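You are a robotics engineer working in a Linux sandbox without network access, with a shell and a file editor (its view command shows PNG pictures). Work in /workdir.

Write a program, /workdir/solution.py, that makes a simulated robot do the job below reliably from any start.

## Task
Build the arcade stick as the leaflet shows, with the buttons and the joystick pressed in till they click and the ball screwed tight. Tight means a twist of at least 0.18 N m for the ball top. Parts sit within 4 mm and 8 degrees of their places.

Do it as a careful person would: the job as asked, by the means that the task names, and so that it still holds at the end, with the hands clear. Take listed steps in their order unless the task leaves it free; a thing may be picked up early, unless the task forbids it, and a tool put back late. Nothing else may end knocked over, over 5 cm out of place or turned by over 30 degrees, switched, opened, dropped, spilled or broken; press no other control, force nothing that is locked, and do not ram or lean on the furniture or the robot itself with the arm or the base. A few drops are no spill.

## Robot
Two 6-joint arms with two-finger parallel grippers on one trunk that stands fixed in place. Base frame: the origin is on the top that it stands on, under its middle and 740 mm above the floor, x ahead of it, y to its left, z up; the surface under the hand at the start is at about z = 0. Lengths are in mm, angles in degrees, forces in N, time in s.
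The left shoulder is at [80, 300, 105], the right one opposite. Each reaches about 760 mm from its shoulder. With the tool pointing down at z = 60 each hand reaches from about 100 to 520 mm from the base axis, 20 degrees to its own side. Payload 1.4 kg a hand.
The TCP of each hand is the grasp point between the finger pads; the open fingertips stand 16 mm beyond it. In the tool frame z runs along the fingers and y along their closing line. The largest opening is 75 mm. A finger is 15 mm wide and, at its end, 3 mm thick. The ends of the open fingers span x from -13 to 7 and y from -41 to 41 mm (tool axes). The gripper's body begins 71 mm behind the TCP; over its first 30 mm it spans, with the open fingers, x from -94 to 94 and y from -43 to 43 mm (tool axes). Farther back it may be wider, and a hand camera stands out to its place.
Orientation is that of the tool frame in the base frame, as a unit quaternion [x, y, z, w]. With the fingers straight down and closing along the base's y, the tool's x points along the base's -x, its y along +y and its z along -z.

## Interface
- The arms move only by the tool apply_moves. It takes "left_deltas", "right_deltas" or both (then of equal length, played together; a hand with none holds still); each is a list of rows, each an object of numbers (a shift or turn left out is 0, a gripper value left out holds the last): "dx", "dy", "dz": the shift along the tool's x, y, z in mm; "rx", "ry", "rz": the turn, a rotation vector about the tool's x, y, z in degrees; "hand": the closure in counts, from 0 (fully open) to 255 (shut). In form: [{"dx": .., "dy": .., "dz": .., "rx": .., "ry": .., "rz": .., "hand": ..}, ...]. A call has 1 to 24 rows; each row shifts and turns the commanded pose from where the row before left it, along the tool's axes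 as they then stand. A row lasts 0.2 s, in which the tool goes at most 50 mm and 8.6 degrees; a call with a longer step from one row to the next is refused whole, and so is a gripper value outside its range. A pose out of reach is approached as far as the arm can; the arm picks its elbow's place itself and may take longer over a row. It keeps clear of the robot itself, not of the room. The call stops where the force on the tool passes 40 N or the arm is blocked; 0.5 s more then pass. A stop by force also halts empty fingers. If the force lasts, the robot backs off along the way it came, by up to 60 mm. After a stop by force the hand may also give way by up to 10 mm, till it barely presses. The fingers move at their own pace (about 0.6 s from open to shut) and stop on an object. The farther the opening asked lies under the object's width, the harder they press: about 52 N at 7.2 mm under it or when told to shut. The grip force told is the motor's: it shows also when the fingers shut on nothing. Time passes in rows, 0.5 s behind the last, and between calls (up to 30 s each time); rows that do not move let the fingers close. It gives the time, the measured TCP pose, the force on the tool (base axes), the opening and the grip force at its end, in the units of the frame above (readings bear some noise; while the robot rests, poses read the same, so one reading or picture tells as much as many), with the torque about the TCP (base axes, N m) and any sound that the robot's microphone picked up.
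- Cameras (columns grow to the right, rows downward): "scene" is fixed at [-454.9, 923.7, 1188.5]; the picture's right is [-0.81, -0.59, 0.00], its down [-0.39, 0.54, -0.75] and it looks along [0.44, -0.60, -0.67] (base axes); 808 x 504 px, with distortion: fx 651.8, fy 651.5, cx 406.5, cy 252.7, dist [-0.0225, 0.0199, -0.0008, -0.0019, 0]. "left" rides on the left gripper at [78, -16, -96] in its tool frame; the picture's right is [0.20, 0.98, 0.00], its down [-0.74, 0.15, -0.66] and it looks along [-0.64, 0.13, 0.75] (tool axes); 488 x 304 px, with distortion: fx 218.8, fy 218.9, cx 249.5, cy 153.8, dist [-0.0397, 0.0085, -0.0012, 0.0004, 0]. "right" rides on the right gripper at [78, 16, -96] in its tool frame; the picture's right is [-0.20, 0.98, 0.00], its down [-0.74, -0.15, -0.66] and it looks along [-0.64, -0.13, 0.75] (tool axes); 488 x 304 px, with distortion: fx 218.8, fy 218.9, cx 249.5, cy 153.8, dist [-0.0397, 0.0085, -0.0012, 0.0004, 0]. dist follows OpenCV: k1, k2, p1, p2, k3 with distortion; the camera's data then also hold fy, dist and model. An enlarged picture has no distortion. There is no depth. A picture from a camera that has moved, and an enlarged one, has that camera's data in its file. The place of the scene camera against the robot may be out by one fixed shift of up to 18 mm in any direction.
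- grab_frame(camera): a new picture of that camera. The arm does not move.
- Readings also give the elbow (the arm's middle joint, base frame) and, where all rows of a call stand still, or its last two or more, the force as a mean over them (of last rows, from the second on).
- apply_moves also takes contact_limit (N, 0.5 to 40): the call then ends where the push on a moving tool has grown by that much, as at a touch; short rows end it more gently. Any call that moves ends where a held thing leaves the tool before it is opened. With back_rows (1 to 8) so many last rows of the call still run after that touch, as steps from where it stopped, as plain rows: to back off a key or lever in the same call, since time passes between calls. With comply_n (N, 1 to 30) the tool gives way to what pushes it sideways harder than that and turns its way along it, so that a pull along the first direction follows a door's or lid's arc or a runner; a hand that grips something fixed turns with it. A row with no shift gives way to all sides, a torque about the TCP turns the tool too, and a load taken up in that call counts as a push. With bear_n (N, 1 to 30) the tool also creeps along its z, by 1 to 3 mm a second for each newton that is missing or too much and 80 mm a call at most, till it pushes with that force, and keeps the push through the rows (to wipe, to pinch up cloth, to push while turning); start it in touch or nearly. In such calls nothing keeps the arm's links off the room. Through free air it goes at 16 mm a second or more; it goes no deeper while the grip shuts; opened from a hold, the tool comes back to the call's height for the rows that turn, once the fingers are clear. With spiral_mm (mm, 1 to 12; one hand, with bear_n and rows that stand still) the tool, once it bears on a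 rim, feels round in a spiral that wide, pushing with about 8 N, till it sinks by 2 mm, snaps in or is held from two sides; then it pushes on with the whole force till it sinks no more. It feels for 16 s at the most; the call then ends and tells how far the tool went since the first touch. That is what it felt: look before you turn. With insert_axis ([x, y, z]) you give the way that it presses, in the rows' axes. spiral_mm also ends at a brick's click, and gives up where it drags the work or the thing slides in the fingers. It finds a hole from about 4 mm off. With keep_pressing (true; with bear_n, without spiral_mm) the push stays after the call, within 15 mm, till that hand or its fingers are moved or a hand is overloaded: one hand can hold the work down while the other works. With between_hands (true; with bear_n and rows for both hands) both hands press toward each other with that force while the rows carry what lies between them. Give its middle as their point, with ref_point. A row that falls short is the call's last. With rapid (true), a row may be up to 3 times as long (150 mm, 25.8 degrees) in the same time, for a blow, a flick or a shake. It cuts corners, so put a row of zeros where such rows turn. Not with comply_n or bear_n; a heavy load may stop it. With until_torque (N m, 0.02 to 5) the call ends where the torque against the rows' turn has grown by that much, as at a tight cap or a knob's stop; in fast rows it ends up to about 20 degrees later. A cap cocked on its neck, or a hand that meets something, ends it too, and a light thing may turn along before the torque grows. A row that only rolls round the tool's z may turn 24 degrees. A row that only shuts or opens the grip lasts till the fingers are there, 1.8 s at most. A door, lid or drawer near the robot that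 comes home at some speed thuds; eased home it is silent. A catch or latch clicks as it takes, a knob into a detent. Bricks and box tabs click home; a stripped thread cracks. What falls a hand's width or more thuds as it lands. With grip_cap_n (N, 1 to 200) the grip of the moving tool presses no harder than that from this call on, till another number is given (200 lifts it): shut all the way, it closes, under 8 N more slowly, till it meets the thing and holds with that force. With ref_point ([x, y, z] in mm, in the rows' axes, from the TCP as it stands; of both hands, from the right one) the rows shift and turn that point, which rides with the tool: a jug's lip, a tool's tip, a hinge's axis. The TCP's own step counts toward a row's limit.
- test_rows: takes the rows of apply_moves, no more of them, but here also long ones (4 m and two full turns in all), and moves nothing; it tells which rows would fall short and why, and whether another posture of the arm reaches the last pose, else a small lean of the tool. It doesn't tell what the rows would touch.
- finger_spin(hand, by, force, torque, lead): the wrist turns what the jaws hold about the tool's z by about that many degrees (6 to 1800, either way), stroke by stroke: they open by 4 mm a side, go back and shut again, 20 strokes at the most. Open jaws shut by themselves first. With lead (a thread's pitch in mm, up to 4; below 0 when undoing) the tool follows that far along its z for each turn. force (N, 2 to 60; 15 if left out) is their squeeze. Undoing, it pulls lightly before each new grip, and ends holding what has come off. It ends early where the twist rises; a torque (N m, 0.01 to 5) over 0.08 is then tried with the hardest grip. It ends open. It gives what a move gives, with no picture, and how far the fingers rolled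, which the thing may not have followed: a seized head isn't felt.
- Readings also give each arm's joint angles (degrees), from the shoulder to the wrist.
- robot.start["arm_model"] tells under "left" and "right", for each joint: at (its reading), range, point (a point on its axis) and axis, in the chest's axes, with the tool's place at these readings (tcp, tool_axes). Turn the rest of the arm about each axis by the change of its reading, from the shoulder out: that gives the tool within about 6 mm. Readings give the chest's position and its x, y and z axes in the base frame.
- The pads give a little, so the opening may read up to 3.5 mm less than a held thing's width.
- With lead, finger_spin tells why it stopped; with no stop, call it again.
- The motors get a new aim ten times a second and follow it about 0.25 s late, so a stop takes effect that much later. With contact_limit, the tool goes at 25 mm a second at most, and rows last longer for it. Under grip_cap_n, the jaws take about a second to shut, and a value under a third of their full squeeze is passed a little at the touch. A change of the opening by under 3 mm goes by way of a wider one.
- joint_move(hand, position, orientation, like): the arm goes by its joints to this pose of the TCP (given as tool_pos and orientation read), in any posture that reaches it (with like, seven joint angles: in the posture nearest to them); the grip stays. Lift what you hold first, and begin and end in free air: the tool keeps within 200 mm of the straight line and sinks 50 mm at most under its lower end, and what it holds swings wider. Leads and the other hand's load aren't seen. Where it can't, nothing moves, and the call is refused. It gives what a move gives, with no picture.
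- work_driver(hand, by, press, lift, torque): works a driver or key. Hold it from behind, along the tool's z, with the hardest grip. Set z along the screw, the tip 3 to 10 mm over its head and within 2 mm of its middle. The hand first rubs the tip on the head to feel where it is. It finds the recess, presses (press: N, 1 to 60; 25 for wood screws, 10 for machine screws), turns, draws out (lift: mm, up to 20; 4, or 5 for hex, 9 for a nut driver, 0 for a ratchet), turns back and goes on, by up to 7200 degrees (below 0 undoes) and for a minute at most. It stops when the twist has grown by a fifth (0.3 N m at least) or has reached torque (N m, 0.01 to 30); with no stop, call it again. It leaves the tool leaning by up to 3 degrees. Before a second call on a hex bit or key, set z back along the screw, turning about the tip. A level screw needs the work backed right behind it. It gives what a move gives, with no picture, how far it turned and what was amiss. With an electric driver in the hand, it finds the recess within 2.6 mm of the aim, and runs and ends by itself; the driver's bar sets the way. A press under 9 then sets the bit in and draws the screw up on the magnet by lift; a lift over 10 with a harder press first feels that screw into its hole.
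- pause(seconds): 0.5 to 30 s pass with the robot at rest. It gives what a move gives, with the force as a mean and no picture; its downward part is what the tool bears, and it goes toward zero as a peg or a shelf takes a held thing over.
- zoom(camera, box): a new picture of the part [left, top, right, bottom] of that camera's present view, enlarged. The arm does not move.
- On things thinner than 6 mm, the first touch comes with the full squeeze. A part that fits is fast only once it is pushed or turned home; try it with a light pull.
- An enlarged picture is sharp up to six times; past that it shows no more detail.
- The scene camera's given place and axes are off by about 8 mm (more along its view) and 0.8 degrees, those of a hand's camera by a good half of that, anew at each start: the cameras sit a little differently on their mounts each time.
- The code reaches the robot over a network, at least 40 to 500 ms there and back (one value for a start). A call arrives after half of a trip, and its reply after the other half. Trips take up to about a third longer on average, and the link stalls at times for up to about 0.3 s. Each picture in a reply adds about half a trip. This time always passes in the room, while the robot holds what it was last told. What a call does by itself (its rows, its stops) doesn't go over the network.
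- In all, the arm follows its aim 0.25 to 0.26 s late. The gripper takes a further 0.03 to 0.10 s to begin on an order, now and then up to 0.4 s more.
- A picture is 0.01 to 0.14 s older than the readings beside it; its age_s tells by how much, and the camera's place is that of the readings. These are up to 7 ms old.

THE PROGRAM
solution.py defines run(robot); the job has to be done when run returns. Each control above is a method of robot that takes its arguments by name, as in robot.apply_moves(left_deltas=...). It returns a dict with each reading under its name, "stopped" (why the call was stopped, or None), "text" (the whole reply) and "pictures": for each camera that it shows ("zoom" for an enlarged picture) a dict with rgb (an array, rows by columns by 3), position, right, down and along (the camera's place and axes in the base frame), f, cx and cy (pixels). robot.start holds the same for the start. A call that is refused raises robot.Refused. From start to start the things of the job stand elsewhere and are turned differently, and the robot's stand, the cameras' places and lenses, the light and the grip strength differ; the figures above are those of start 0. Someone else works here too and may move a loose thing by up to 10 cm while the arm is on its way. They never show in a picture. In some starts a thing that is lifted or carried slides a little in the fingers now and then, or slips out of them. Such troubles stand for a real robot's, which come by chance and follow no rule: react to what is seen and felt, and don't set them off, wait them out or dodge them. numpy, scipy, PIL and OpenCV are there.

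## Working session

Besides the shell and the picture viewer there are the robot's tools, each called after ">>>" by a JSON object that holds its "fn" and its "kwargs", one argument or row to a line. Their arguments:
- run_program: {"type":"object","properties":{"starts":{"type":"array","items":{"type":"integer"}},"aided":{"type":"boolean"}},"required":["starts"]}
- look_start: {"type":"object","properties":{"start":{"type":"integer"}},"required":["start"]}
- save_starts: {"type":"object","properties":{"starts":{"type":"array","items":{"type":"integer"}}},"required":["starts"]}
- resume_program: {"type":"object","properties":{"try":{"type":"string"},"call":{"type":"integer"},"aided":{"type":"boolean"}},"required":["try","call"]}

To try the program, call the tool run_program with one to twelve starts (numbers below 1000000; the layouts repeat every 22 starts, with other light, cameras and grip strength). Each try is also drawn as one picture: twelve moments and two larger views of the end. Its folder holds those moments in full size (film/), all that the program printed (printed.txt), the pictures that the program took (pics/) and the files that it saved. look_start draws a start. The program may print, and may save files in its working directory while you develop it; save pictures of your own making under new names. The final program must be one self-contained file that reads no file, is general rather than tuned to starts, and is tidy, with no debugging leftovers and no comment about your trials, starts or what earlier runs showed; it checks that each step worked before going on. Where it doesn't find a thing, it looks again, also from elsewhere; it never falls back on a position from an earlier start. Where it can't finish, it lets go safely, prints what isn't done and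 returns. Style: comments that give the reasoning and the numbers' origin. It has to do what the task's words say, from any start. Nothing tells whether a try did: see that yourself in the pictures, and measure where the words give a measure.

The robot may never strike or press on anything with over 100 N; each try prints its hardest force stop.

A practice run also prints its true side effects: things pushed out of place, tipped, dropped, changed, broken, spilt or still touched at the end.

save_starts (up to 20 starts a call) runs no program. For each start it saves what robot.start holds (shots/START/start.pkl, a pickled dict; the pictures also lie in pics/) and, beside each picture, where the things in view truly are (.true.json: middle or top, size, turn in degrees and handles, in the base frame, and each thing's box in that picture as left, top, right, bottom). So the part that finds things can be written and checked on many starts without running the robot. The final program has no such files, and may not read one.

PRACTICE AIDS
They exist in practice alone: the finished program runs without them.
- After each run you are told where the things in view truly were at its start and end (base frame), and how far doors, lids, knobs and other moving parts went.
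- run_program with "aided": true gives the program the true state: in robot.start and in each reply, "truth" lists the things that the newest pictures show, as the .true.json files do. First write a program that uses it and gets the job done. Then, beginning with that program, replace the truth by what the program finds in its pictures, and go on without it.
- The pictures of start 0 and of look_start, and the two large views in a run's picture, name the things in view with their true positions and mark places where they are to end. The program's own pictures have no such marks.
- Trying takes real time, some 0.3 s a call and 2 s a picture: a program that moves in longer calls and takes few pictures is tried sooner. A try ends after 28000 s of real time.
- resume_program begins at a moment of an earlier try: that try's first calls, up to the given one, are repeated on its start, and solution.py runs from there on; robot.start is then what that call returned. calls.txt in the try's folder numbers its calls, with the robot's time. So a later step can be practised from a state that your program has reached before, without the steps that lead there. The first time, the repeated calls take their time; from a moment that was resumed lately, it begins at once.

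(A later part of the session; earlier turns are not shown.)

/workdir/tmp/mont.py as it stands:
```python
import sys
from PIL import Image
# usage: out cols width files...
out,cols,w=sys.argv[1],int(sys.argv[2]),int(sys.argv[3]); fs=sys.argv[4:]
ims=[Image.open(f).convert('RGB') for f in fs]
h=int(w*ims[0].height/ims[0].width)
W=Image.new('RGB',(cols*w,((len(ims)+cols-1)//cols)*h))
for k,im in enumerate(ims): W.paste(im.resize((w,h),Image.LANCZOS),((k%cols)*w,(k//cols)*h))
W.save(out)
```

View /workdir/tmp/a.png

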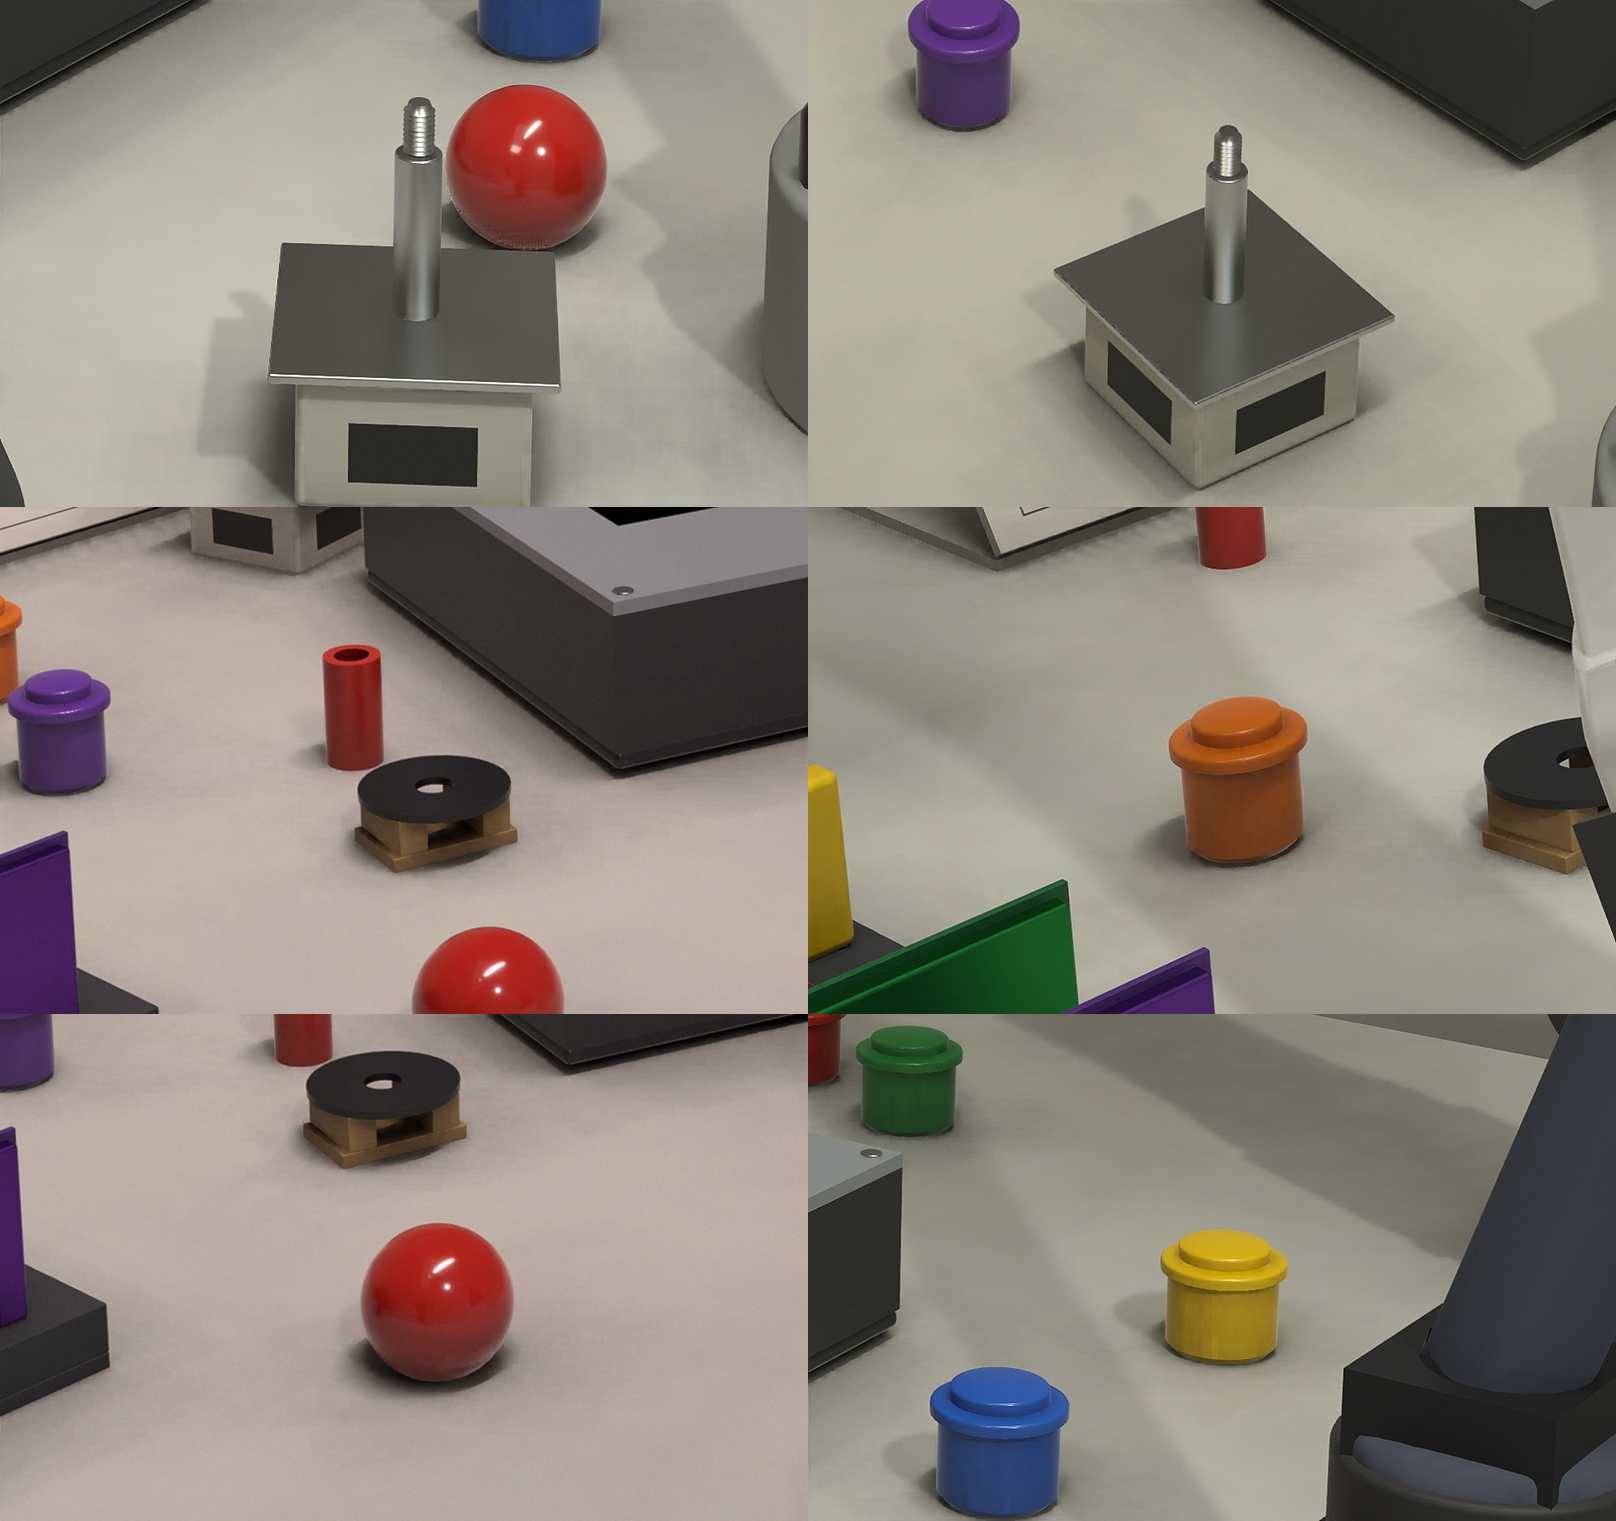

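```bash
cd /workdir; cat > solution.py <<'E'
import numpy as np, json, pickle, time
from PIL import Image
def run(robot):
    def show(r,tag):
        print(tag,'t',r['time_s'],r['right_tool_pos'],r['right_orientation'],r['right_force'],r['right_joint angles'],r['stopped'],{k:v['rgb'].shape for k,v in r.get('pictures',{}).items()},round(time.time()-t0,2))
    t0=time.time()
    r=robot.apply_moves(right_deltas=[{}]); print(r['text']); print(r.keys()); show(r,'zero')
    for i in range(2):
        r=robot.apply_moves(right_deltas=[{}]); show(r,'zero')
    for i in range(8):
        r=robot.apply_moves(right_deltas=[{'dy':1}]); show(r,'dy1')
    for i in range(8):
        r=robot.apply_moves(right_deltas=[{'dy':-1}]); show(r,'dy-1')
    for i in range(6):
        r=robot.apply_moves(right_deltas=[{'dx':2}]); show(r,'dx2')
    for i in range(6):
        r=robot.apply_moves(right_deltas=[{'dx':-2}]); show(r,'dx-2')
    r=robot.pause(seconds=1); show(r,'pause'); print(r['text'])
    r=robot.test_rows(right_deltas=[{'dz':-100},{'dx':-300}]); print(r)
    r=robot.grab_frame(camera='right'); print(r['text'], r.keys())
    r=robot.zoom(camera='right',box=[150,80,350,205]); print(r['text'], r.keys(), {k:(v if k!='rgb' else v.shape) for k,v in r['pictures']['zoom'].items()})
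    r=robot.joint_move(hand='right',position=[300,-200,130],orientation=[0,1,0,0]); show(r,'jm'); print(r['text'])
    for h in (100,200,255,0):
        r=robot.apply_moves(right_deltas=[{'hand':h}]); print(h,r['right_opening'],r['right_grasp_force'],r['time_s'])
        r=robot.zoom(camera='right',box=[150,80,350,205])
        Image.fromarray(r['pictures']['zoom']['rgb']).save(f'h{h}.png')
E
```

```text
(no output)
```

>>> {"fn": "run_program", "kwargs": {
  "starts": [1]
}}

```text
start 1: the program ran to its end; ended at 48 s after 44 calls; force stops 0; side effects: none; picture: runs/006_start1/film.png
truly, at the start (base frame, mm): arcade stick case middle [325.0, -27.0, 26.0], turned -89.0 degrees; dust washer middle [271.0, 185.0, 15.0], turned -100.0 degrees; shaft sleeve middle [202.0, -115.0, 16.0], turned -12.0 degrees; joystick unit middle [464.0, 199.0, 37.0], turned -131.0 degrees; ball top middle [113.0, 170.0, 16.0], turned 3.0 degrees; red arcade button middle [477.0, -5.0, 15.0], turned -49.0 degrees; yellow arcade button middle [264.0, -240.0, 15.0], turned 35.0 degrees; green arcade button middle [323.0, -270.0, 15.0], turned 97.0 degrees; blue arcade button middle [471.0, -268.0, 15.0], turned 3.0 degrees; green arcade button middle [206.0, -342.0, 15.0], turned -6.0 degrees; blue arcade button middle [413.0, -243.0, 15.0], turned 156.0 degrees; red arcade button middle [479.0, -126.0, 15.0], turned 96.0 degrees; yellow arcade button middle [426.0, -356.0, 15.0], turned -169.0 degrees; small orange button middle [145.0, -28.0, 15.0], turned 26.0 degrees; small purple button middle [488.0, 67.0, 15.0], turned -170.0 degrees; boot stick middle [367.0, 319.0, 29.0], turned -90.0 degrees
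truly, at the end (base frame, mm): arcade stick case middle [325.0, -27.0, 26.0], turned -89.0 degrees; dust washer middle [271.0, 185.0, 15.0], turned -100.0 degrees; shaft sleeve middle [202.0, -115.0, 16.0], turned -12.0 degrees; joystick unit middle [464.0, 199.0, 37.0], turned -131.0 degrees; ball top middle [113.0, 170.0, 16.0], turned 3.0 degrees; red arcade button middle [477.0, -5.0, 15.0], turned -49.0 degrees; yellow arcade button middle [264.0, -240.0, 15.0], turned 35.0 degrees; green arcade button middle [323.0, -270.0, 15.0], turned 97.0 degrees; blue arcade button middle [471.0, -268.0, 15.0], turned 3.0 degrees; green arcade button middle [206.0, -342.0, 15.0], turned -6.0 degrees; blue arcade button middle [413.0, -243.0, 15.0], turned 156.0 degrees; red arcade button middle [479.0, -126.0, 15.0], turned 96.0 degrees; small orange button middle [145.0, -28.0, 15.0], turned 26.0 degrees; small purple button middle [488.0, 67.0, 15.0], turned -170.0 degrees; boot stick middle [367.0, 319.0, 29.0], turned -90.0 degrees; memory module middle [367.0, 355.0, 28.0], turned -90.0 degrees
38.07
time_s: 36.5
left_tool_pos: [397.0, 294.4, 117.4]
left_orientation: [-0.001, 1.0, -0.005, -0.003]
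left_force: [0.7, 0.3, 0.9]
left_mean force: [0.01, -0.14, 0.08]
left_torque: [0.01, -0.01, 0.02]
left_opening: 75.0
left_grasp_force: 0.1
left_joint angles: [0.6, 24.7, 0.0, 76.2, 79.4, 89.4, 0.7]
left_elbow: [190.1, 299.0, 344.9]
right_tool_pos: [397.0, -292.2, 126.9]
right_orientation: [0.004, 1.0, 0.006, 0.002]
right_force: [-3.0, -0.1, -1.4]
right_mean force: [-3.52, 0.16, -1.69]
right_torque: [-0.02, -0.04, 0.0]
right_opening: 75.0
right_grasp_force: 0.1
right_joint angles: [0.8, 24.4, 0.0, 74.4, 81.0, 89.3, 1.2]
right_elbow: [189.1, -297.9, 346.1]
chest position: [-0.1, -0.1, 105.0]
chest axes: [[1.0, 0.0, 0.0], [0.0, 1.0, 0.0], [0.0, 0.0, 1.0]]
{'stopped': None, 'text': 'right hand would fall short: row 1, 2 (row 1: joint 4 at its end (1 is at the shoulder); short by 75.0 mm and 0.0 degrees; no clear posture reaches the last pose from here)', 'right hand would fall short': 'row 1, 2 (row 1: joint 4 at its end (1 is at the shoulder); short by 75.0 mm and 0.0 degrees; no clear posture reaches the last pose from here)', 'pictures': {}}
taken dict_keys(['stopped', 'text', 'taken', 'pictures'])
2.41 times; it has an f, cx and cy of its own dict_keys(['stopped', 'text', '2.41 times; it has an f, cx and cy of its own', 'pictures']) {'position': array([ 318.4, -276.7,  222.8]), 'right': array([0.2092, 0.9778, 0.0139]), 'down': array([ 0.7353, -0.1666,  0.6569]), 'along': array([ 0.6446, -0.1272, -0.7538]), 'f': 527.7, 'cx': 242.9, 'cy': 181.5, 'age_s': 0.047, 'rgb': (308, 488, 3)}
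jm t 39.5 [298.3, -201.8, 134.1] [-0.019, 1.0, 0.003, -0.009] [1.6, -0.2, 0.5] [19.1, 6.6, 0.0, 95.7, 78.5, 89.4, 17.0] None {} 42.51
time_s: 39.5
left_tool_pos: [397.0, 294.4, 117.4]
left_orientation: [-0.001, 1.0, -0.005, -0.003]
left_force: [0.1, -0.3, -0.5]
left_torque: [-0.03, 0.01, 0.02]
left_opening: 75.0
left_grasp_force: 0.0
left_joint angles: [0.6, 24.7, 0.0, 76.2, 79.4, 89.4, 0.7]
left_elbow: [190.1, 299.0, 344.9]
right_tool_pos: [298.3, -201.8, 134.1]
right_orientation: [-0.019, 1.0, 0.003, -0.009]
right_force: [1.6, -0.2, 0.5]
right_torque: [0.02, -0.02, 0.01]
right_opening: 75.0
right_grasp_force: 0.1
right_joint angles: [19.1, 6.6, 0.0, 95.7, 78.5, 89.4, 17.0]
right_elbow: [108.0, -283.0, 367.0]
chest position: [-0.1, -0.1, 105.0]
chest axes: [[1.0, 0.0, 0.0], [0.0, 1.0, 0.0], [0.0, 0.0, 1.0]]
100 46.0 0.1 40.8
200 16.0 0.0 42.8
255 0.0 43.3 44.8
0 74.9 0.1 47.0
```

```bash
cd /workdir; cat runs/006_start1/printed.txt | head -75 | cut -c1-260; ls runs/006_start1/pics | wc -l;  python3 tmp/mont.py tmp/a.png 2 600 runs/006_start1/h*.png
```

```text
time_s: 0.9
left_tool_pos: [397.0, 294.3, 117.5]
left_orientation: [-0.001, 1.0, -0.005, -0.003]
left_force: [1.0, 0.5, -0.1]
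left_mean force: [0.09, -0.07, -0.09]
left_torque: [0.0, 0.01, 0.0]
left_opening: 75.0
left_grasp_force: 0.1
left_joint angles: [0.6, 24.7, 0.0, 76.2, 79.4, 89.4, 0.7]
left_elbow: [190.1, 299.0, 344.9]
right_tool_pos: [398.4, -294.0, 124.7]
right_orientation: [0.001, 1.0, 0.006, -0.004]
right_force: [1.1, -0.5, 0.3]
right_mean force: [-0.1, -0.2, 0.13]
right_torque: [0.01, 0.05, 0.0]
right_opening: 75.0
right_grasp_force: 0.0
right_joint angles: [0.6, 25.4, 0.0, 73.5, 81.6, 89.3, 0.7]
right_elbow: [193.1, -298.9, 343.9]
right joints allow a turn about the tool's z of: [120.0, -120.0]
chest position: [-0.1, -0.1, 105.0]
chest axes: [[1.0, 0.0, 0.0], [0.0, 1.0, 0.0], [0.0, 0.0, 1.0]]
dict_keys(['stopped', 'text', 'time_s', 'left_tool_pos', 'left_orientation', 'left_force', 'left_mean force', 'left_torque', 'left_opening', 'left_grasp_force', 'left_joint angles', 'left_elbow', 'right_tool_pos', 'right_orientation', 'right_force', 'right_mea
zero t 0.9 [398.4, -294.0, 124.7] [0.001, 1.0, 0.006, -0.004] [1.1, -0.5, 0.3] [0.6, 25.4, 0.0, 73.5, 81.6, 89.3, 0.7] None {} 0.81
zero t 2.1 [398.4, -294.0, 124.7] [0.001, 1.0, 0.006, -0.004] [0.4, 0.0, -0.1] [0.6, 25.4, 0.0, 73.5, 81.6, 89.3, 0.7] None {} 1.77
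zero t 3.2 [398.4, -294.0, 124.7] [0.001, 1.0, 0.006, -0.004] [1.0, -1.0, 0.1] [0.6, 25.4, 0.0, 73.5, 81.6, 89.3, 0.7] None {} 2.67
dy1 t 4.3 [398.4, -293.9, 124.7] [0.001, 1.0, 0.006, -0.004] [-0.2, -0.1, 0.7] [0.6, 25.4, 0.0, 73.5, 81.6, 89.3, 0.7] None {} 3.54
dy1 t 5.4 [398.6, -293.2, 124.7] [0.0, 1.0, 0.006, -0.004] [-0.9, -0.4, 0.2] [0.7, 25.4, 0.0, 73.5, 81.6, 89.3, 0.7] None {} 4.4
dy1 t 6.5 [398.6, -292.9, 124.7] [0.0, 1.0, 0.006, -0.004] [-0.6, 0.1, -0.3] [0.8, 25.4, 0.0, 73.5, 81.6, 89.2, 0.7] None {} 6.34
dy1 t 7.7 [398.4, -292.5, 124.8] [0.0, 1.0, 0.006, -0.004] [-0.7, -0.6, -0.8] [0.8, 25.4, 0.0, 73.5, 81.6, 89.2, 0.8] None {} 7.3
dy1 t 8.8 [398.5, -291.7, 124.5] [0.0, 1.0, 0.006, -0.004] [-0.7, -0.5, 0.3] [0.9, 25.4, 0.0, 73.5, 81.6, 89.2, 0.9] None {} 8.17
dy1 t 9.9 [398.5, -291.2, 124.5] [0.0, 1.0, 0.006, -0.004] [0.0, -1.1, 0.1] [1.0, 25.4, 0.0, 73.5, 81.6, 89.2, 1.0] None {} 9.03
dy1 t 11.1 [398.4, -289.6, 124.8] [0.0, 1.0, 0.006, -0.004] [1.1, -0.5, 0.1] [1.2, 25.4, 0.0, 73.5, 81.6, 89.2, 1.2] None {} 9.99
dy1 t 12.2 [398.4, -289.2, 124.7] [0.001, 1.0, 0.006, -0.004] [-0.1, -0.7, -1.0] [1.3, 25.4, 0.0, 73.5, 81.6, 89.2, 1.3] None {} 11.76
dy-1 t 13.3 [398.5, -288.9, 124.7] [0.001, 1.0, 0.006, -0.004] [0.5, 0.2, -0.4] [1.3, 25.4, 0.0, 73.5, 81.6, 89.2, 1.4] None {} 12.7
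dy-1 t 14.4 [398.5, -288.9, 124.8] [0.001, 1.0, 0.006, -0.004] [0.0, -0.1, -0.3] [1.3, 25.4, 0.0, 73.5, 81.6, 89.2, 1.4] None {} 13.71
dy-1 t 15.5 [398.5, -289.3, 124.8] [0.001, 1.0, 0.006, -0.004] [0.2, -0.2, -0.1] [1.3, 25.4, 0.0, 73.5, 81.6, 89.2, 1.4] None {} 14.59
dy-1 t 16.6 [398.5, -289.8, 125.0] [0.002, 1.0, 0.006, -0.004] [-0.2, 0.5, -0.3] [1.2, 25.4, 0.0, 73.5, 81.6, 89.2, 1.4] None {} 15.53
dy-1 t 17.7 [398.2, -290.4, 125.0] [0.003, 1.0, 0.006, -0.004] [0.9, 0.9, -0.4] [1.1, 25.4, 0.0, 73.5, 81.6, 89.2, 1.4] None {} 17.44
dy-1 t 18.9 [398.2, -290.7, 125.0] [0.003, 1.0, 0.006, -0.004] [-0.5, 0.9, -0.6] [1.0, 25.4, 0.0, 73.5, 81.6, 89.2, 1.3] None {} 18.46
dy-1 t 20.0 [398.4, -291.1, 125.0] [0.003, 1.0, 0.006, -0.004] [-0.7, 0.5, 0.4] [1.0, 25.4, 0.0, 73.5, 81.6, 89.3, 1.3] None {} 19.81
dy-1 t 21.1 [398.4, -291.3, 125.0] [0.003, 1.0, 0.006, -0.004] [0.1, 0.5, 1.1] [0.9, 25.4, 0.0, 73.5, 81.6, 89.3, 1.3] None {} 20.95
dx2 t 22.2 [398.3, -291.5, 125.1] [0.003, 1.0, 0.006, -0.004] [1.3, 0.0, 1.2] [0.9, 25.4, 0.0, 73.5, 81.5, 89.3, 1.2] None {} 22.02
dx2 t 23.3 [395.7, -291.7, 122.4] [0.003, 1.0, 0.006, -0.01] [3.5, 0.4, 0.5] [0.9, 25.4, 0.0, 74.3, 81.5, 89.3, 1.2] None {} 23.98
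dx2 t 24.5 [392.8, -292.1, 119.7] [0.003, 1.0, 0.006, -0.017] [3.3, -0.2, 1.1] [0.9, 25.3, 0.0, 75.1, 81.5, 89.3, 1.2] None {} 25.22
dx2 t 25.6 [390.9, -292.0, 120.3] [0.003, 1.0, 0.006, -0.016] [2.5, -0.1, 0.5] [0.9, 24.8, 0.0, 75.7, 81.3, 89.3, 1.2] None {} 26.46
dx2 t 26.7 [388.9, -291.9, 120.3] [0.003, 1.0, 0.006, -0.016] [3.3, 0.1, 1.1] [0.9, 24.3, 0.0, 76.4, 81.1, 89.3, 1.2] None {} 27.53
dx2 t 27.8 [387.6, -292.1, 121.1] [0.003, 1.0, 0.006, -0.015] [4.0, 0.2, 1.6] [0.8, 23.9, 0.0, 76.8, 81.0, 89.3, 1.2] None {} 28.47
dx-2 t 28.9 [387.1, -292.1, 120.2] [0.003, 1.0, 0.006, -0.016] [1.7, 0.5, 0.2] [0.8, 23.9, 0.0, 77.0, 80.9, 89.3, 1.2] None {} 30.5
dx-2 t 30.0 [387.0, -292.2, 120.1] [0.003, 1.0, 0.006, -0.016] [-0.8, 0.4, -1.4] [0.8, 23.9, 0.0, 77.0, 81.0, 89.3, 1.2] None {} 31.56
dx-2 t 31.1 [388.4, -292.3, 121.3] [0.004, 1.0, 0.006, -0.014] [-2.2, -0.1, -0.6] [0.8, 23.9, 0.0, 76.7, 81.0, 89.3, 1.2] None {} 32.62
dx-2 t 32.3 [390.4, -292.2, 122.8] [0.004, 1.0, 0.006, -0.01] [-2.4, 0.6, -2.1] [0.8, 23.9, 0.0, 76.2, 80.9, 89.3, 1.2] None {} 33.54
dx-2 t 33.3 [393.5, -292.4, 125.7] [0.003, 1.0, 0.006, -0.002] [-2.8, 0.1, -0.9] [0.8, 24.0, 0.0, 75.3, 80.9, 89.3, 1.2] None {} 34.54
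dx-2 t 34.5 [396.5, -292.2, 126.7] [0.004, 1.0, 0.006, 0.001] [-2.8, 0.2, -1.5] [0.8, 24.3, 0.0, 74.6, 81.0, 89.3, 1.2] None {} 36.55
pause t 36.5 [397.0, -292.2, 126.9] [0.004, 1.0, 0.006, 0.002] [-3.0, -0.1, -1.4] [0.8, 24.4, 0.0, 74.4, 81.0, 89.3, 1.2] None {} 38.07
time_s: 36.5
left_tool_pos: [397.0, 294.4, 117.4]
left_orientation: [-0.001, 1.0, -0.005, -0.003]
left_force: [0.7, 0.3, 0.9]
left_mean force: [0.01, -0.14, 0.08]
left_torque: [0.01, -0.01, 0.02]
left_opening: 75.0
left_grasp_force: 0.1
left_joint angles: [0.6, 24.7, 0.0, 76.2, 79.4, 89.4, 0.7]
left_elbow: [190.1, 299.0, 344.9]
right_tool_pos: [397.0, -292.2, 126.9]
right_orientation: [0.004, 1.0, 0.006, 0.002]
right_force: [-3.0, -0.1, -1.4]
right_mean force: [-3.52, 0.16, -1.69]
right_torque: [-0.02, -0.04, 0.0]
right_opening: 75.0
right_grasp_force: 0.1
right_joint angles: [0.8, 24.4, 0.0, 74.4, 81.0, 89.3, 1.2]
right_elbow: [189.1, -297.9, 346.1]
chest position: [-0.1, -0.1, 105.0]
18
```

View /workdir/tmp/a.png

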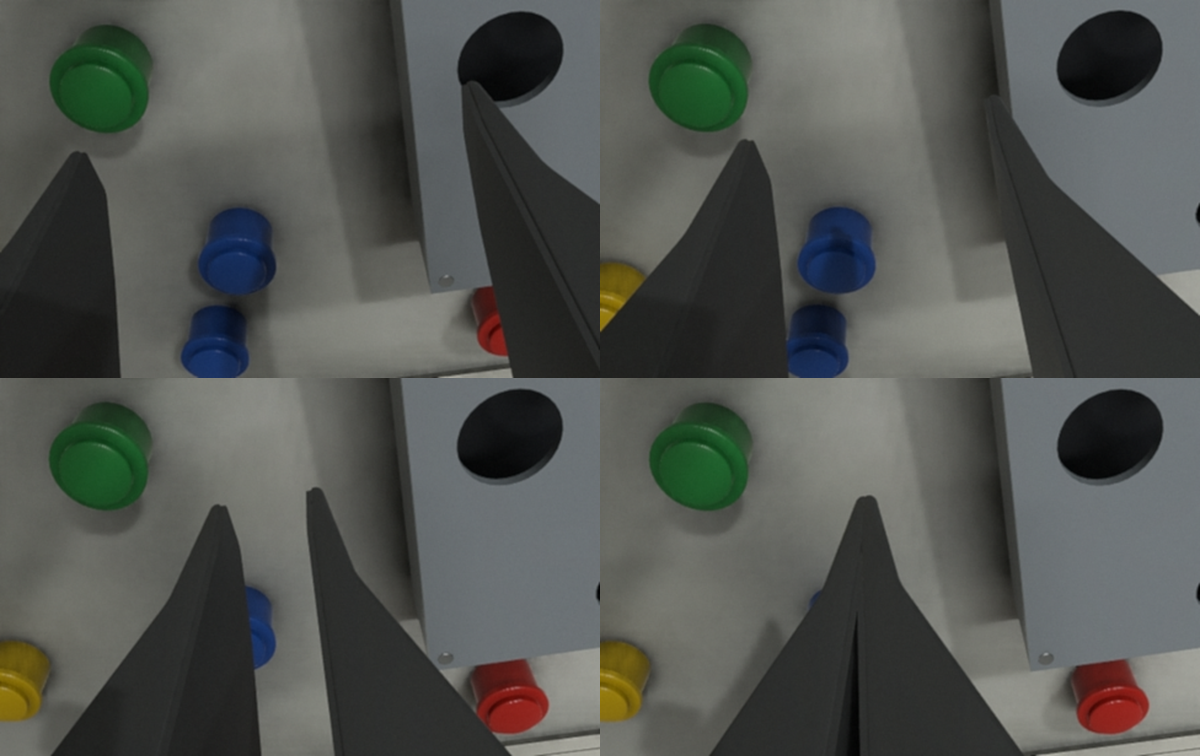

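```bash
cd /workdir; cat > tmp/casem.py <<'E'
import cv2,numpy as np
im=cv2.imread('runs/004_start1/z5.png')
# rough corners of the top plate
c=np.float32([[970-808,324],[1250-808,26],[1445-808,177],[1171-808,497]])
M=np.float32([[-140,88],[140,88],[140,-88],[-140,-88]])
k=5
dst=np.float32([[(x+150)*k,(98-y)*k] for x,y in M])
H=cv2.getPerspectiveTransform(c,dst)
w=cv2.warpPerspective(im,H,(300*k,196*k),flags=cv2.INTER_CUBIC)
cv2.imwrite('tmp/a.png',w)
g=cv2.cvtColor(w,cv2.COLOR_BGR2GRAY)
n,l,st,ce=cv2.connectedComponentsWithStats((g<85).astype(np.uint8))
for i in range(1,n):
    if st[i,4]>2000: print(np.round([ce[i,0]/k-150,98-ce[i,1]/k],2),st[i,2]/k,st[i,3]/k,round(2*np.sqrt(st[i,4]/np.pi)/k,2))
hsv=cv2.cvtColor(w,cv2.COLOR_BGR2HSV)
n,l,st,ce=cv2.connectedComponentsWithStats((hsv[...,1]>110).astype(np.uint8))
for i in range(1,n):
    if st[i,4]>2000: print('col',np.round([ce[i,0]/k-150,98-ce[i,1]/k],2),st[i,2]/k,st[i,3]/k,st[i,4]/k/k)
E
python3 tmp/casem.py
```

```text
[-65.75  63.1 ] 130.4 30.2 62.22
[26.14 60.84] 24.4 24.4 24.23
[68.69 60.88] 24.6 24.6 24.4
[25.82  8.44] 30.4 30.4 30.25
[68.3   8.29] 30.6 30.2 30.29
[-89.67  -9.39] 45.2 45.0 50.36
[-16.54  -3.57] 30.4 30.0 30.12
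[110.83  -3.92] 31.0 30.4 30.43
[ 25.52 -35.92] 30.4 30.2 30.19
[ 68.04 -36.06] 30.6 30.2 30.37
[-16.84 -47.76] 30.2 30.0 30.13
[110.64 -48.31] 30.8 30.4 30.56
[ 21.13 -92.51] 279.6 8.0 42.11
col [-78.46  62.98] 31.2 23.4 501.12
col [-105.76   62.97] 30.2 22.6 465.96000000000004
col [-51.07  63.01] 29.4 22.6 442.03999999999996
col [-23.75  63.02] 30.4 23.0 478.03999999999996
```

View /workdir/tmp/a.png

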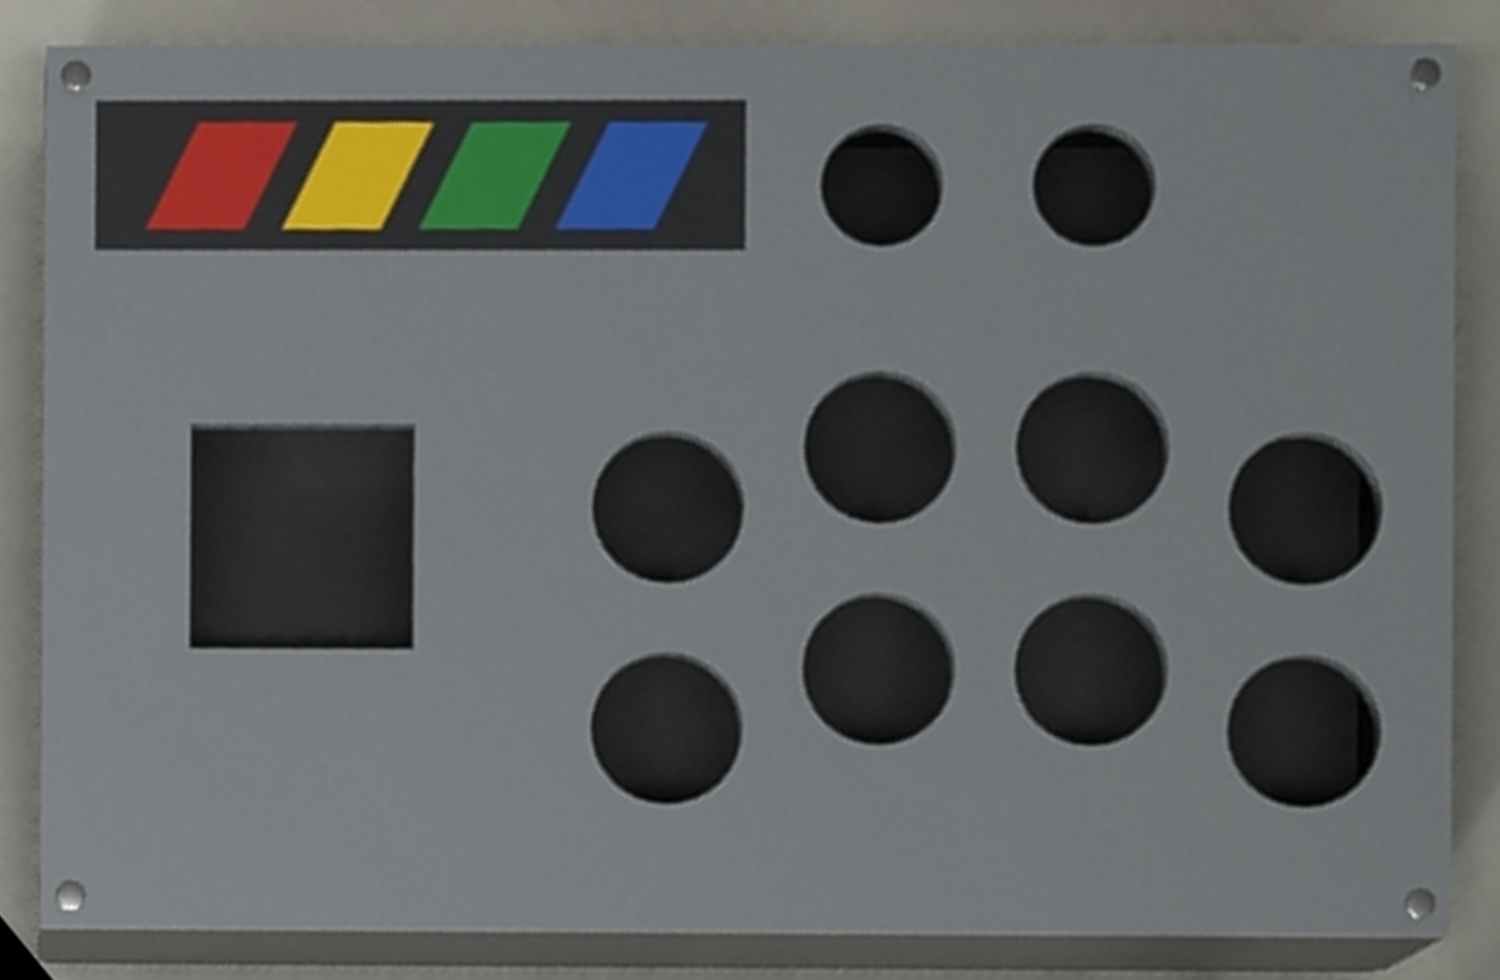

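```bash
mkdir -p /workdir/dev; cd /workdir; cat > dev/kin0.py <<'E'
import numpy as np, cv2, pickle, time
from scipy.spatial.transform import Rotation as Rot

def rotvec(v): return cv2.Rodrigues(np.asarray(v,float))[0]
def logrot(R): return Rot.from_matrix(R).as_rotvec()
def pose(R=None,p=None):
    T=np.eye(4)
    if R is not None: T[:3,:3]=R
    if p is not None: T[:3,3]=p
    return T
def inv(T): return pose(T[:3,:3].T,-T[:3,:3].T@T[:3,3])
def ortho(M):
    u,_,v=np.linalg.svd(M); return u@v
J6=[0,1,3,4,5,6]
class Kin:
    def __init__(s,start,side):
        m=start['arm_model'][side]; c=np.array(start['chest position'])
        s.q0=np.radians(np.array(m['at'])[J6]); s.lim=np.radians(np.array(m['range'])[J6])
        s.pt=np.array(m['point'])[J6]+c; a=np.array(m['axis'])[J6]; s.ax=a/np.linalg.norm(a,axis=1)[:,None]
        s.T0=pose(ortho(np.array(m['tool_axes']).T),np.array(m['tcp'])+c)
    def fk(s,q,jac=False):
        T=np.eye(4); A=np.zeros((6,3)); P=np.zeros((6,3))
        for i in range(6):
            A[i]=T[:3,:3]@s.ax[i]; P[i]=T[:3,:3]@s.pt[i]+T[:3,3]
            R=rotvec(s.ax[i]*(q[i]-s.q0[i])); T=T@pose(R,s.pt[i]-R@s.pt[i])
        T=T@s.T0
        if not jac: return T
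        return T,np.vstack([np.cross(A,T[:3,3]-P).T,A.T])
    def ik(s,T,q):
        q=np.array(q,float)
        for _ in range(40):
            F,J=s.fk(q,True); e=np.r_[T[:3,3]-F[:3,3],200*logrot(T[:3,:3]@F[:3,:3].T)]
            if np.abs(e).max()<1e-3: return q
            J[3:]*=200; d=np.linalg.solve(J.T@J+4*np.eye(6),J.T@e); q+=d*min(1,.4/np.abs(d).max())
        return None
def tool(yaw,pitch=0,roll=0):
    # yaw: heading of the tool's -x; pitch>0: fingers point outward
    return rotvec([0,0,np.radians(yaw)])@rotvec([0,-np.radians(pitch),0])@rotvec([np.radians(roll),0,0])@np.diag([-1.,1,-1])
class Log:
    def __init__(s,robot): s.r=robot; s.start=robot.start; s.Refused=robot.Refused; s.calls=[]; s.tag=None
    def __getattr__(s,n):
        def f(**k):
            r=getattr(s.r,n)(**k); s.calls.append((n,k,r,s.tag)); return r
        return f
    def save(s): pickle.dump((s.start,s.calls),open('log.pkl','wb'))
class Arm0:
    def __init__(s,robot,side):
        s.robot=robot; s.side=side; s.k=Kin(robot.start,side); s.qc=s.k.q0.copy(); s.read(robot.start)
    def read(s,r):
        s.r=r; s.q=np.radians(np.array(r[s.side+'_joint angles'])[J6])
        s.T=pose(Rot.from_quat(r[s.side+'_orientation']).as_matrix(),r[s.side+'_tool_pos']); return r
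    def sync(s,q):
        T=s.k.fk(q); s.qc=q.copy(); s.robot.tag=dict(side=s.side,qc=q.copy())
        return s.read(s.robot.joint_move(hand=s.side,position=T[:3,3].tolist(),orientation=Rot.from_matrix(T[:3,:3]).as_quat().tolist()))
    def path(s,qs,hand=None,**kw):
        rows=[]; q=s.qc
        for q1 in qs:
            n=1
            while True:
                Ts=[s.k.fk(q+(q1-q)*i/n) for i in range(n+1)]
                D=[inv(a)@b for a,b in zip(Ts,Ts[1:])]
                if all(np.linalg.norm(d[:3,3])<48 and np.linalg.norm(logrot(d[:3,:3]))<np.radians(8.3) for d in D): break
                n+=1
            for d in D: rows.append(dict(zip(('dx','dy','dz','rx','ry','rz'),np.r_[d[:3,3],np.degrees(logrot(d[:3,:3]))].tolist())))
            q=q1
        if hand is not None: rows[0]['hand']=hand
        s.robot.tag=dict(side=s.side,qc=q.copy(),qprev=s.qc.copy()); s.qc=q.copy()
        for i in range(0,len(rows),24):
            r=s.read(s.robot.apply_moves(**{s.side+'_deltas':rows[i:i+24]},**kw))
            if r['stopped']: print('STOP',r['stopped']); break
        return r
E
cat > dev/e1.py <<'E'
def run(robot):
    robot=Log(robot); rng=np.random.default_rng(1)
    case=[t for t in robot.start['truth'] if 'case' in t['name']][0]; C=np.array(case['centre'])
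    try:
      for side in ('right','left'):
        a=Arm0(robot,side); home=a.k.q0.copy(); a.sync(home)
        base=a.k.pt[0]; n=0; tries=0
        while n<22 and tries<5000:
            tries+=1
            p=np.array([rng.uniform(150,430),rng.uniform(-300,300)+C[1],rng.uniform(125,190)])
            head=np.degrees(np.arctan2(p[1]-base[1],p[0]-base[0]))
            R=tool(head+rng.uniform(-100,100))
            R=rotvec(np.radians(rng.uniform(0,25))*np.array([np.sin(np.radians(head)),-np.cos(np.radians(head)),0]))@R
            q=a.k.ik(pose(R,p),home)
            if q is None or (q<a.k.lim[:,0]+.06).any() or (q>a.k.lim[:,1]-.06).any() or q[2]<.4: continue
            if np.hypot(*(p-base)[:2])<230 or abs(p[1])>420: continue
            cam=p+R@np.array([78,0,-96]); al=R@np.array([-.64,-.13 if side=='right' else .13,.75])
            d=C+[0,0,26]-cam
            if d@al/np.linalg.norm(d)<np.cos(np.radians(38)) or np.linalg.norm(d)>330: continue
            if (R.T@d)[0]/(R.T@d)[2]<-.8: continue
            if min(a.k.fk(a.qc+(q-a.qc)*t)[2,3] for t in np.linspace(0,1,10))<112: continue
            a.path([q]); robot.grab_frame(camera=side); n+=1
            if n%3==0:
                amp=np.radians([.9,1.2,1.4,2,2,2])
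                a.path([q+amp*s*(1-i/10) for i,s in enumerate([1,-1]*5)]+[q]); robot.grab_frame(camera=side)
        a.path([home])
    finally: robot.save()
E
cat dev/kin0.py dev/e1.py > solution.py
```

```text
(no output)
```

>>> {"fn": "run_program", "kwargs": {
  "starts": [1,10,15],
  "aided": true
}}

```text
start 1: the program ran to its end; ended at 206 s after 120 calls; force stops 0; side effects: none; picture: runs/007_start1/film.png
truly, at the start (base frame, mm): arcade stick case middle [325.0, -27.0, 26.0], turned -89.0 degrees; dust washer middle [271.0, 185.0, 15.0], turned -100.0 degrees; shaft sleeve middle [202.0, -115.0, 16.0], turned -12.0 degrees; joystick unit middle [464.0, 199.0, 37.0], turned -131.0 degrees; ball top middle [113.0, 170.0, 16.0], turned 3.0 degrees; red arcade button middle [477.0, -5.0, 15.0], turned -49.0 degrees; yellow arcade button middle [264.0, -240.0, 15.0], turned 35.0 degrees; green arcade button middle [323.0, -270.0, 15.0], turned 97.0 degrees; blue arcade button middle [471.0, -268.0, 15.0], turned 3.0 degrees; green arcade button middle [206.0, -342.0, 15.0], turned -6.0 degrees; blue arcade button middle [413.0, -243.0, 15.0], turned 156.0 degrees; red arcade button middle [479.0, -126.0, 15.0], turned 96.0 degrees; yellow arcade button middle [426.0, -356.0, 15.0], turned -169.0 degrees; small orange button middle [145.0, -28.0, 15.0], turned 26.0 degrees; small purple button middle [488.0, 67.0, 15.0], turned -170.0 degrees; boot stick middle [367.0, 319.0, 29.0], turned -90.0 degrees
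truly, at the end (base frame, mm): arcade stick case middle [325.0, -27.0, 26.0], turned -89.0 degrees; dust washer middle [271.0, 185.0, 15.0], turned -100.0 degrees; shaft sleeve middle [202.0, -115.0, 16.0], turned -12.0 degrees; joystick unit middle [464.0, 199.0, 37.0], turned -131.0 degrees; ball top middle [113.0, 170.0, 16.0], turned 3.0 degrees; red arcade button middle [477.0, -5.0, 15.0], turned -49.0 degrees; yellow arcade button middle [264.0, -240.0, 15.0], turned 35.0 degrees; green arcade button middle [323.0, -270.0, 15.0], turned 97.0 degrees; blue arcade button middle [471.0, -268.0, 15.0], turned 3.0 degrees; green arcade button middle [206.0, -342.0, 15.0], turned -6.0 degrees; blue arcade button middle [413.0, -243.0, 15.0], turned 156.0 degrees; red arcade button middle [479.0, -126.0, 15.0], turned 96.0 degrees; yellow arcade button middle [426.0, -356.0, 15.0], turned -169.0 degrees; small orange button middle [145.0, -28.0, 15.0], turned 26.0 degrees; small purple button middle [488.0, 67.0, 15.0], turned -170.0 degrees; boot stick middle [367.0, 319.0, 29.0], turned -90.0 degrees

start 10: the program ran to its end; ended at 183 s after 120 calls; force stops 0; side effects: none; picture: runs/007_start10/film.png
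truly, at the start (base frame, mm): arcade stick case middle [330.0, -40.0, 26.0], turned -90.0 degrees; dust washer middle [313.0, 148.0, 15.0], turned -117.0 degrees; shaft sleeve middle [453.0, -82.0, 16.0], turned -132.0 degrees; joystick unit middle [430.0, 232.0, 37.0], turned -152.0 degrees; ball top middle [468.0, 143.0, 16.0], turned 179.0 degrees; red arcade button middle [202.0, -343.0, 15.0], turned -96.0 degrees; yellow arcade button middle [233.0, 155.0, 15.0], turned 115.0 degrees; green arcade button middle [287.0, -401.0, 15.0], turned 122.0 degrees; blue arcade button middle [306.0, -235.0, 15.0], turned 2.0 degrees; green arcade button middle [219.0, -222.0, 15.0], turned 24.0 degrees; blue arcade button middle [389.0, -233.0, 15.0], turned 174.0 degrees; red arcade button middle [366.0, -334.0, 15.0], turned -113.0 degrees; yellow arcade button middle [469.0, -370.0, 15.0], turned -135.0 degrees; small orange button middle [132.0, -83.0, 15.0], turned 34.0 degrees; small purple button middle [466.0, -14.0, 15.0], turned 133.0 degrees; boot stick middle [367.0, 319.0, 29.0], turned -90.0 degrees
truly, at the end (base frame, mm): arcade stick case middle [330.0, -40.0, 26.0], turned -90.0 degrees; dust washer middle [313.0, 148.0, 15.0], turned -117.0 degrees; shaft sleeve middle [453.0, -82.0, 16.0], turned -132.0 degrees; joystick unit middle [430.0, 232.0, 37.0], turned -152.0 degrees; ball top middle [468.0, 143.0, 16.0], turned 179.0 degrees; red arcade button middle [202.0, -343.0, 15.0], turned -96.0 degrees; yellow arcade button middle [233.0, 155.0, 15.0], turned 115.0 degrees; green arcade button middle [287.0, -401.0, 15.0], turned 122.0 degrees; blue arcade button middle [306.0, -235.0, 15.0], turned 2.0 degrees; green arcade button middle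 [219.0, -222.0, 15.0], turned 24.0 degrees; blue arcade button middle [389.0, -233.0, 15.0], turned 174.0 degrees; red arcade button middle [366.0, -334.0, 15.0], turned -113.0 degrees; yellow arcade button middle [469.0, -370.0, 15.0], turned -135.0 degrees; small orange button middle [132.0, -83.0, 15.0], turned 34.0 degrees; small purple button middle [466.0, -14.0, 15.0], turned 133.0 degrees; card holder middle [337.0, 365.0, 8.0], turned -90.0 degrees

start 15: the program ran to its end; ended at 163 s after 120 calls; force stops 0; side effects: none; picture: runs/007_start15/film.png
truly, at the start (base frame, mm): arcade stick case middle [330.0, -40.0, 26.0], turned -90.0 degrees; dust washer middle [352.0, 139.0, 15.0], turned -89.0 degrees; shaft sleeve middle [125.0, 80.0, 16.0], turned -174.0 degrees; joystick unit middle [256.0, 204.0, 37.0], turned -158.0 degrees; ball top middle [418.0, 225.0, 16.0], turned -125.0 degrees; red arcade button middle [191.0, -107.0, 15.0], turned 82.0 degrees; yellow arcade button middle [187.0, 103.0, 15.0], turned 171.0 degrees; green arcade button middle [187.0, -362.0, 15.0], turned -82.0 degrees; blue arcade button middle [485.0, -239.0, 15.0], turned 114.0 degrees; green arcade button middle [155.0, -211.0, 15.0], turned 2.0 degrees; blue arcade button middle [409.0, -399.0, 15.0], turned -18.0 degrees; red arcade button middle [381.0, -269.0, 15.0], turned 130.0 degrees; yellow arcade button middle [257.0, -278.0, 15.0], turned 105.0 degrees; small orange button middle [418.0, 144.0, 15.0], turned -80.0 degrees; small purple button middle [459.0, -86.0, 15.0], turned 113.0 degrees; boot stick middle [367.0, 319.0, 29.0], turned -90.0 degrees
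truly, at the end (base frame, mm): arcade stick case middle [330.0, -40.0, 26.0], turned -90.0 degrees; dust washer middle [352.0, 139.0, 15.0], turned -89.0 degrees; shaft sleeve middle [125.0, 80.0, 16.0], turned -174.0 degrees; joystick unit middle [256.0, 204.0, 37.0], turned -158.0 degrees; ball top middle [418.0, 225.0, 16.0], turned -125.0 degrees; red arcade button middle [191.0, -107.0, 15.0], turned 82.0 degrees; yellow arcade button middle [187.0, 103.0, 15.0], turned 171.0 degrees; green arcade button middle [187.0, -362.0, 15.0], turned -82.0 degrees; blue arcade button middle [485.0, -239.0, 15.0], turned 114.0 degrees; green arcade button middle [155.0, -211.0, 15.0], turned 2.0 degrees; blue arcade button middle [409.0, -399.0, 15.0], turned -18.0 degrees; red arcade button middle [381.0, -269.0, 15.0], turned 130.0 degrees; yellow arcade button middle [257.0, -278.0, 15.0], turned 105.0 degrees; small orange button middle [418.0, 144.0, 15.0], turned -80.0 degrees; small purple button middle [459.0, -86.0, 15.0], turned 113.0 degrees; boot stick middle [367.0, 319.0, 29.0], turned -90.0 degrees
```

```bash
cd /workdir; ls -la runs/*/log.pkl
```

```text
-rw-r--r-- 1 agent agent 28426148 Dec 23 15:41 runs/007_start1/log.pkl
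-rw-r--r-- 1 agent agent 28425770 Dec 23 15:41 runs/007_start10/log.pkl
-rw-r--r-- 1 agent agent 28425742 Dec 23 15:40 runs/007_start15/log.pkl
```

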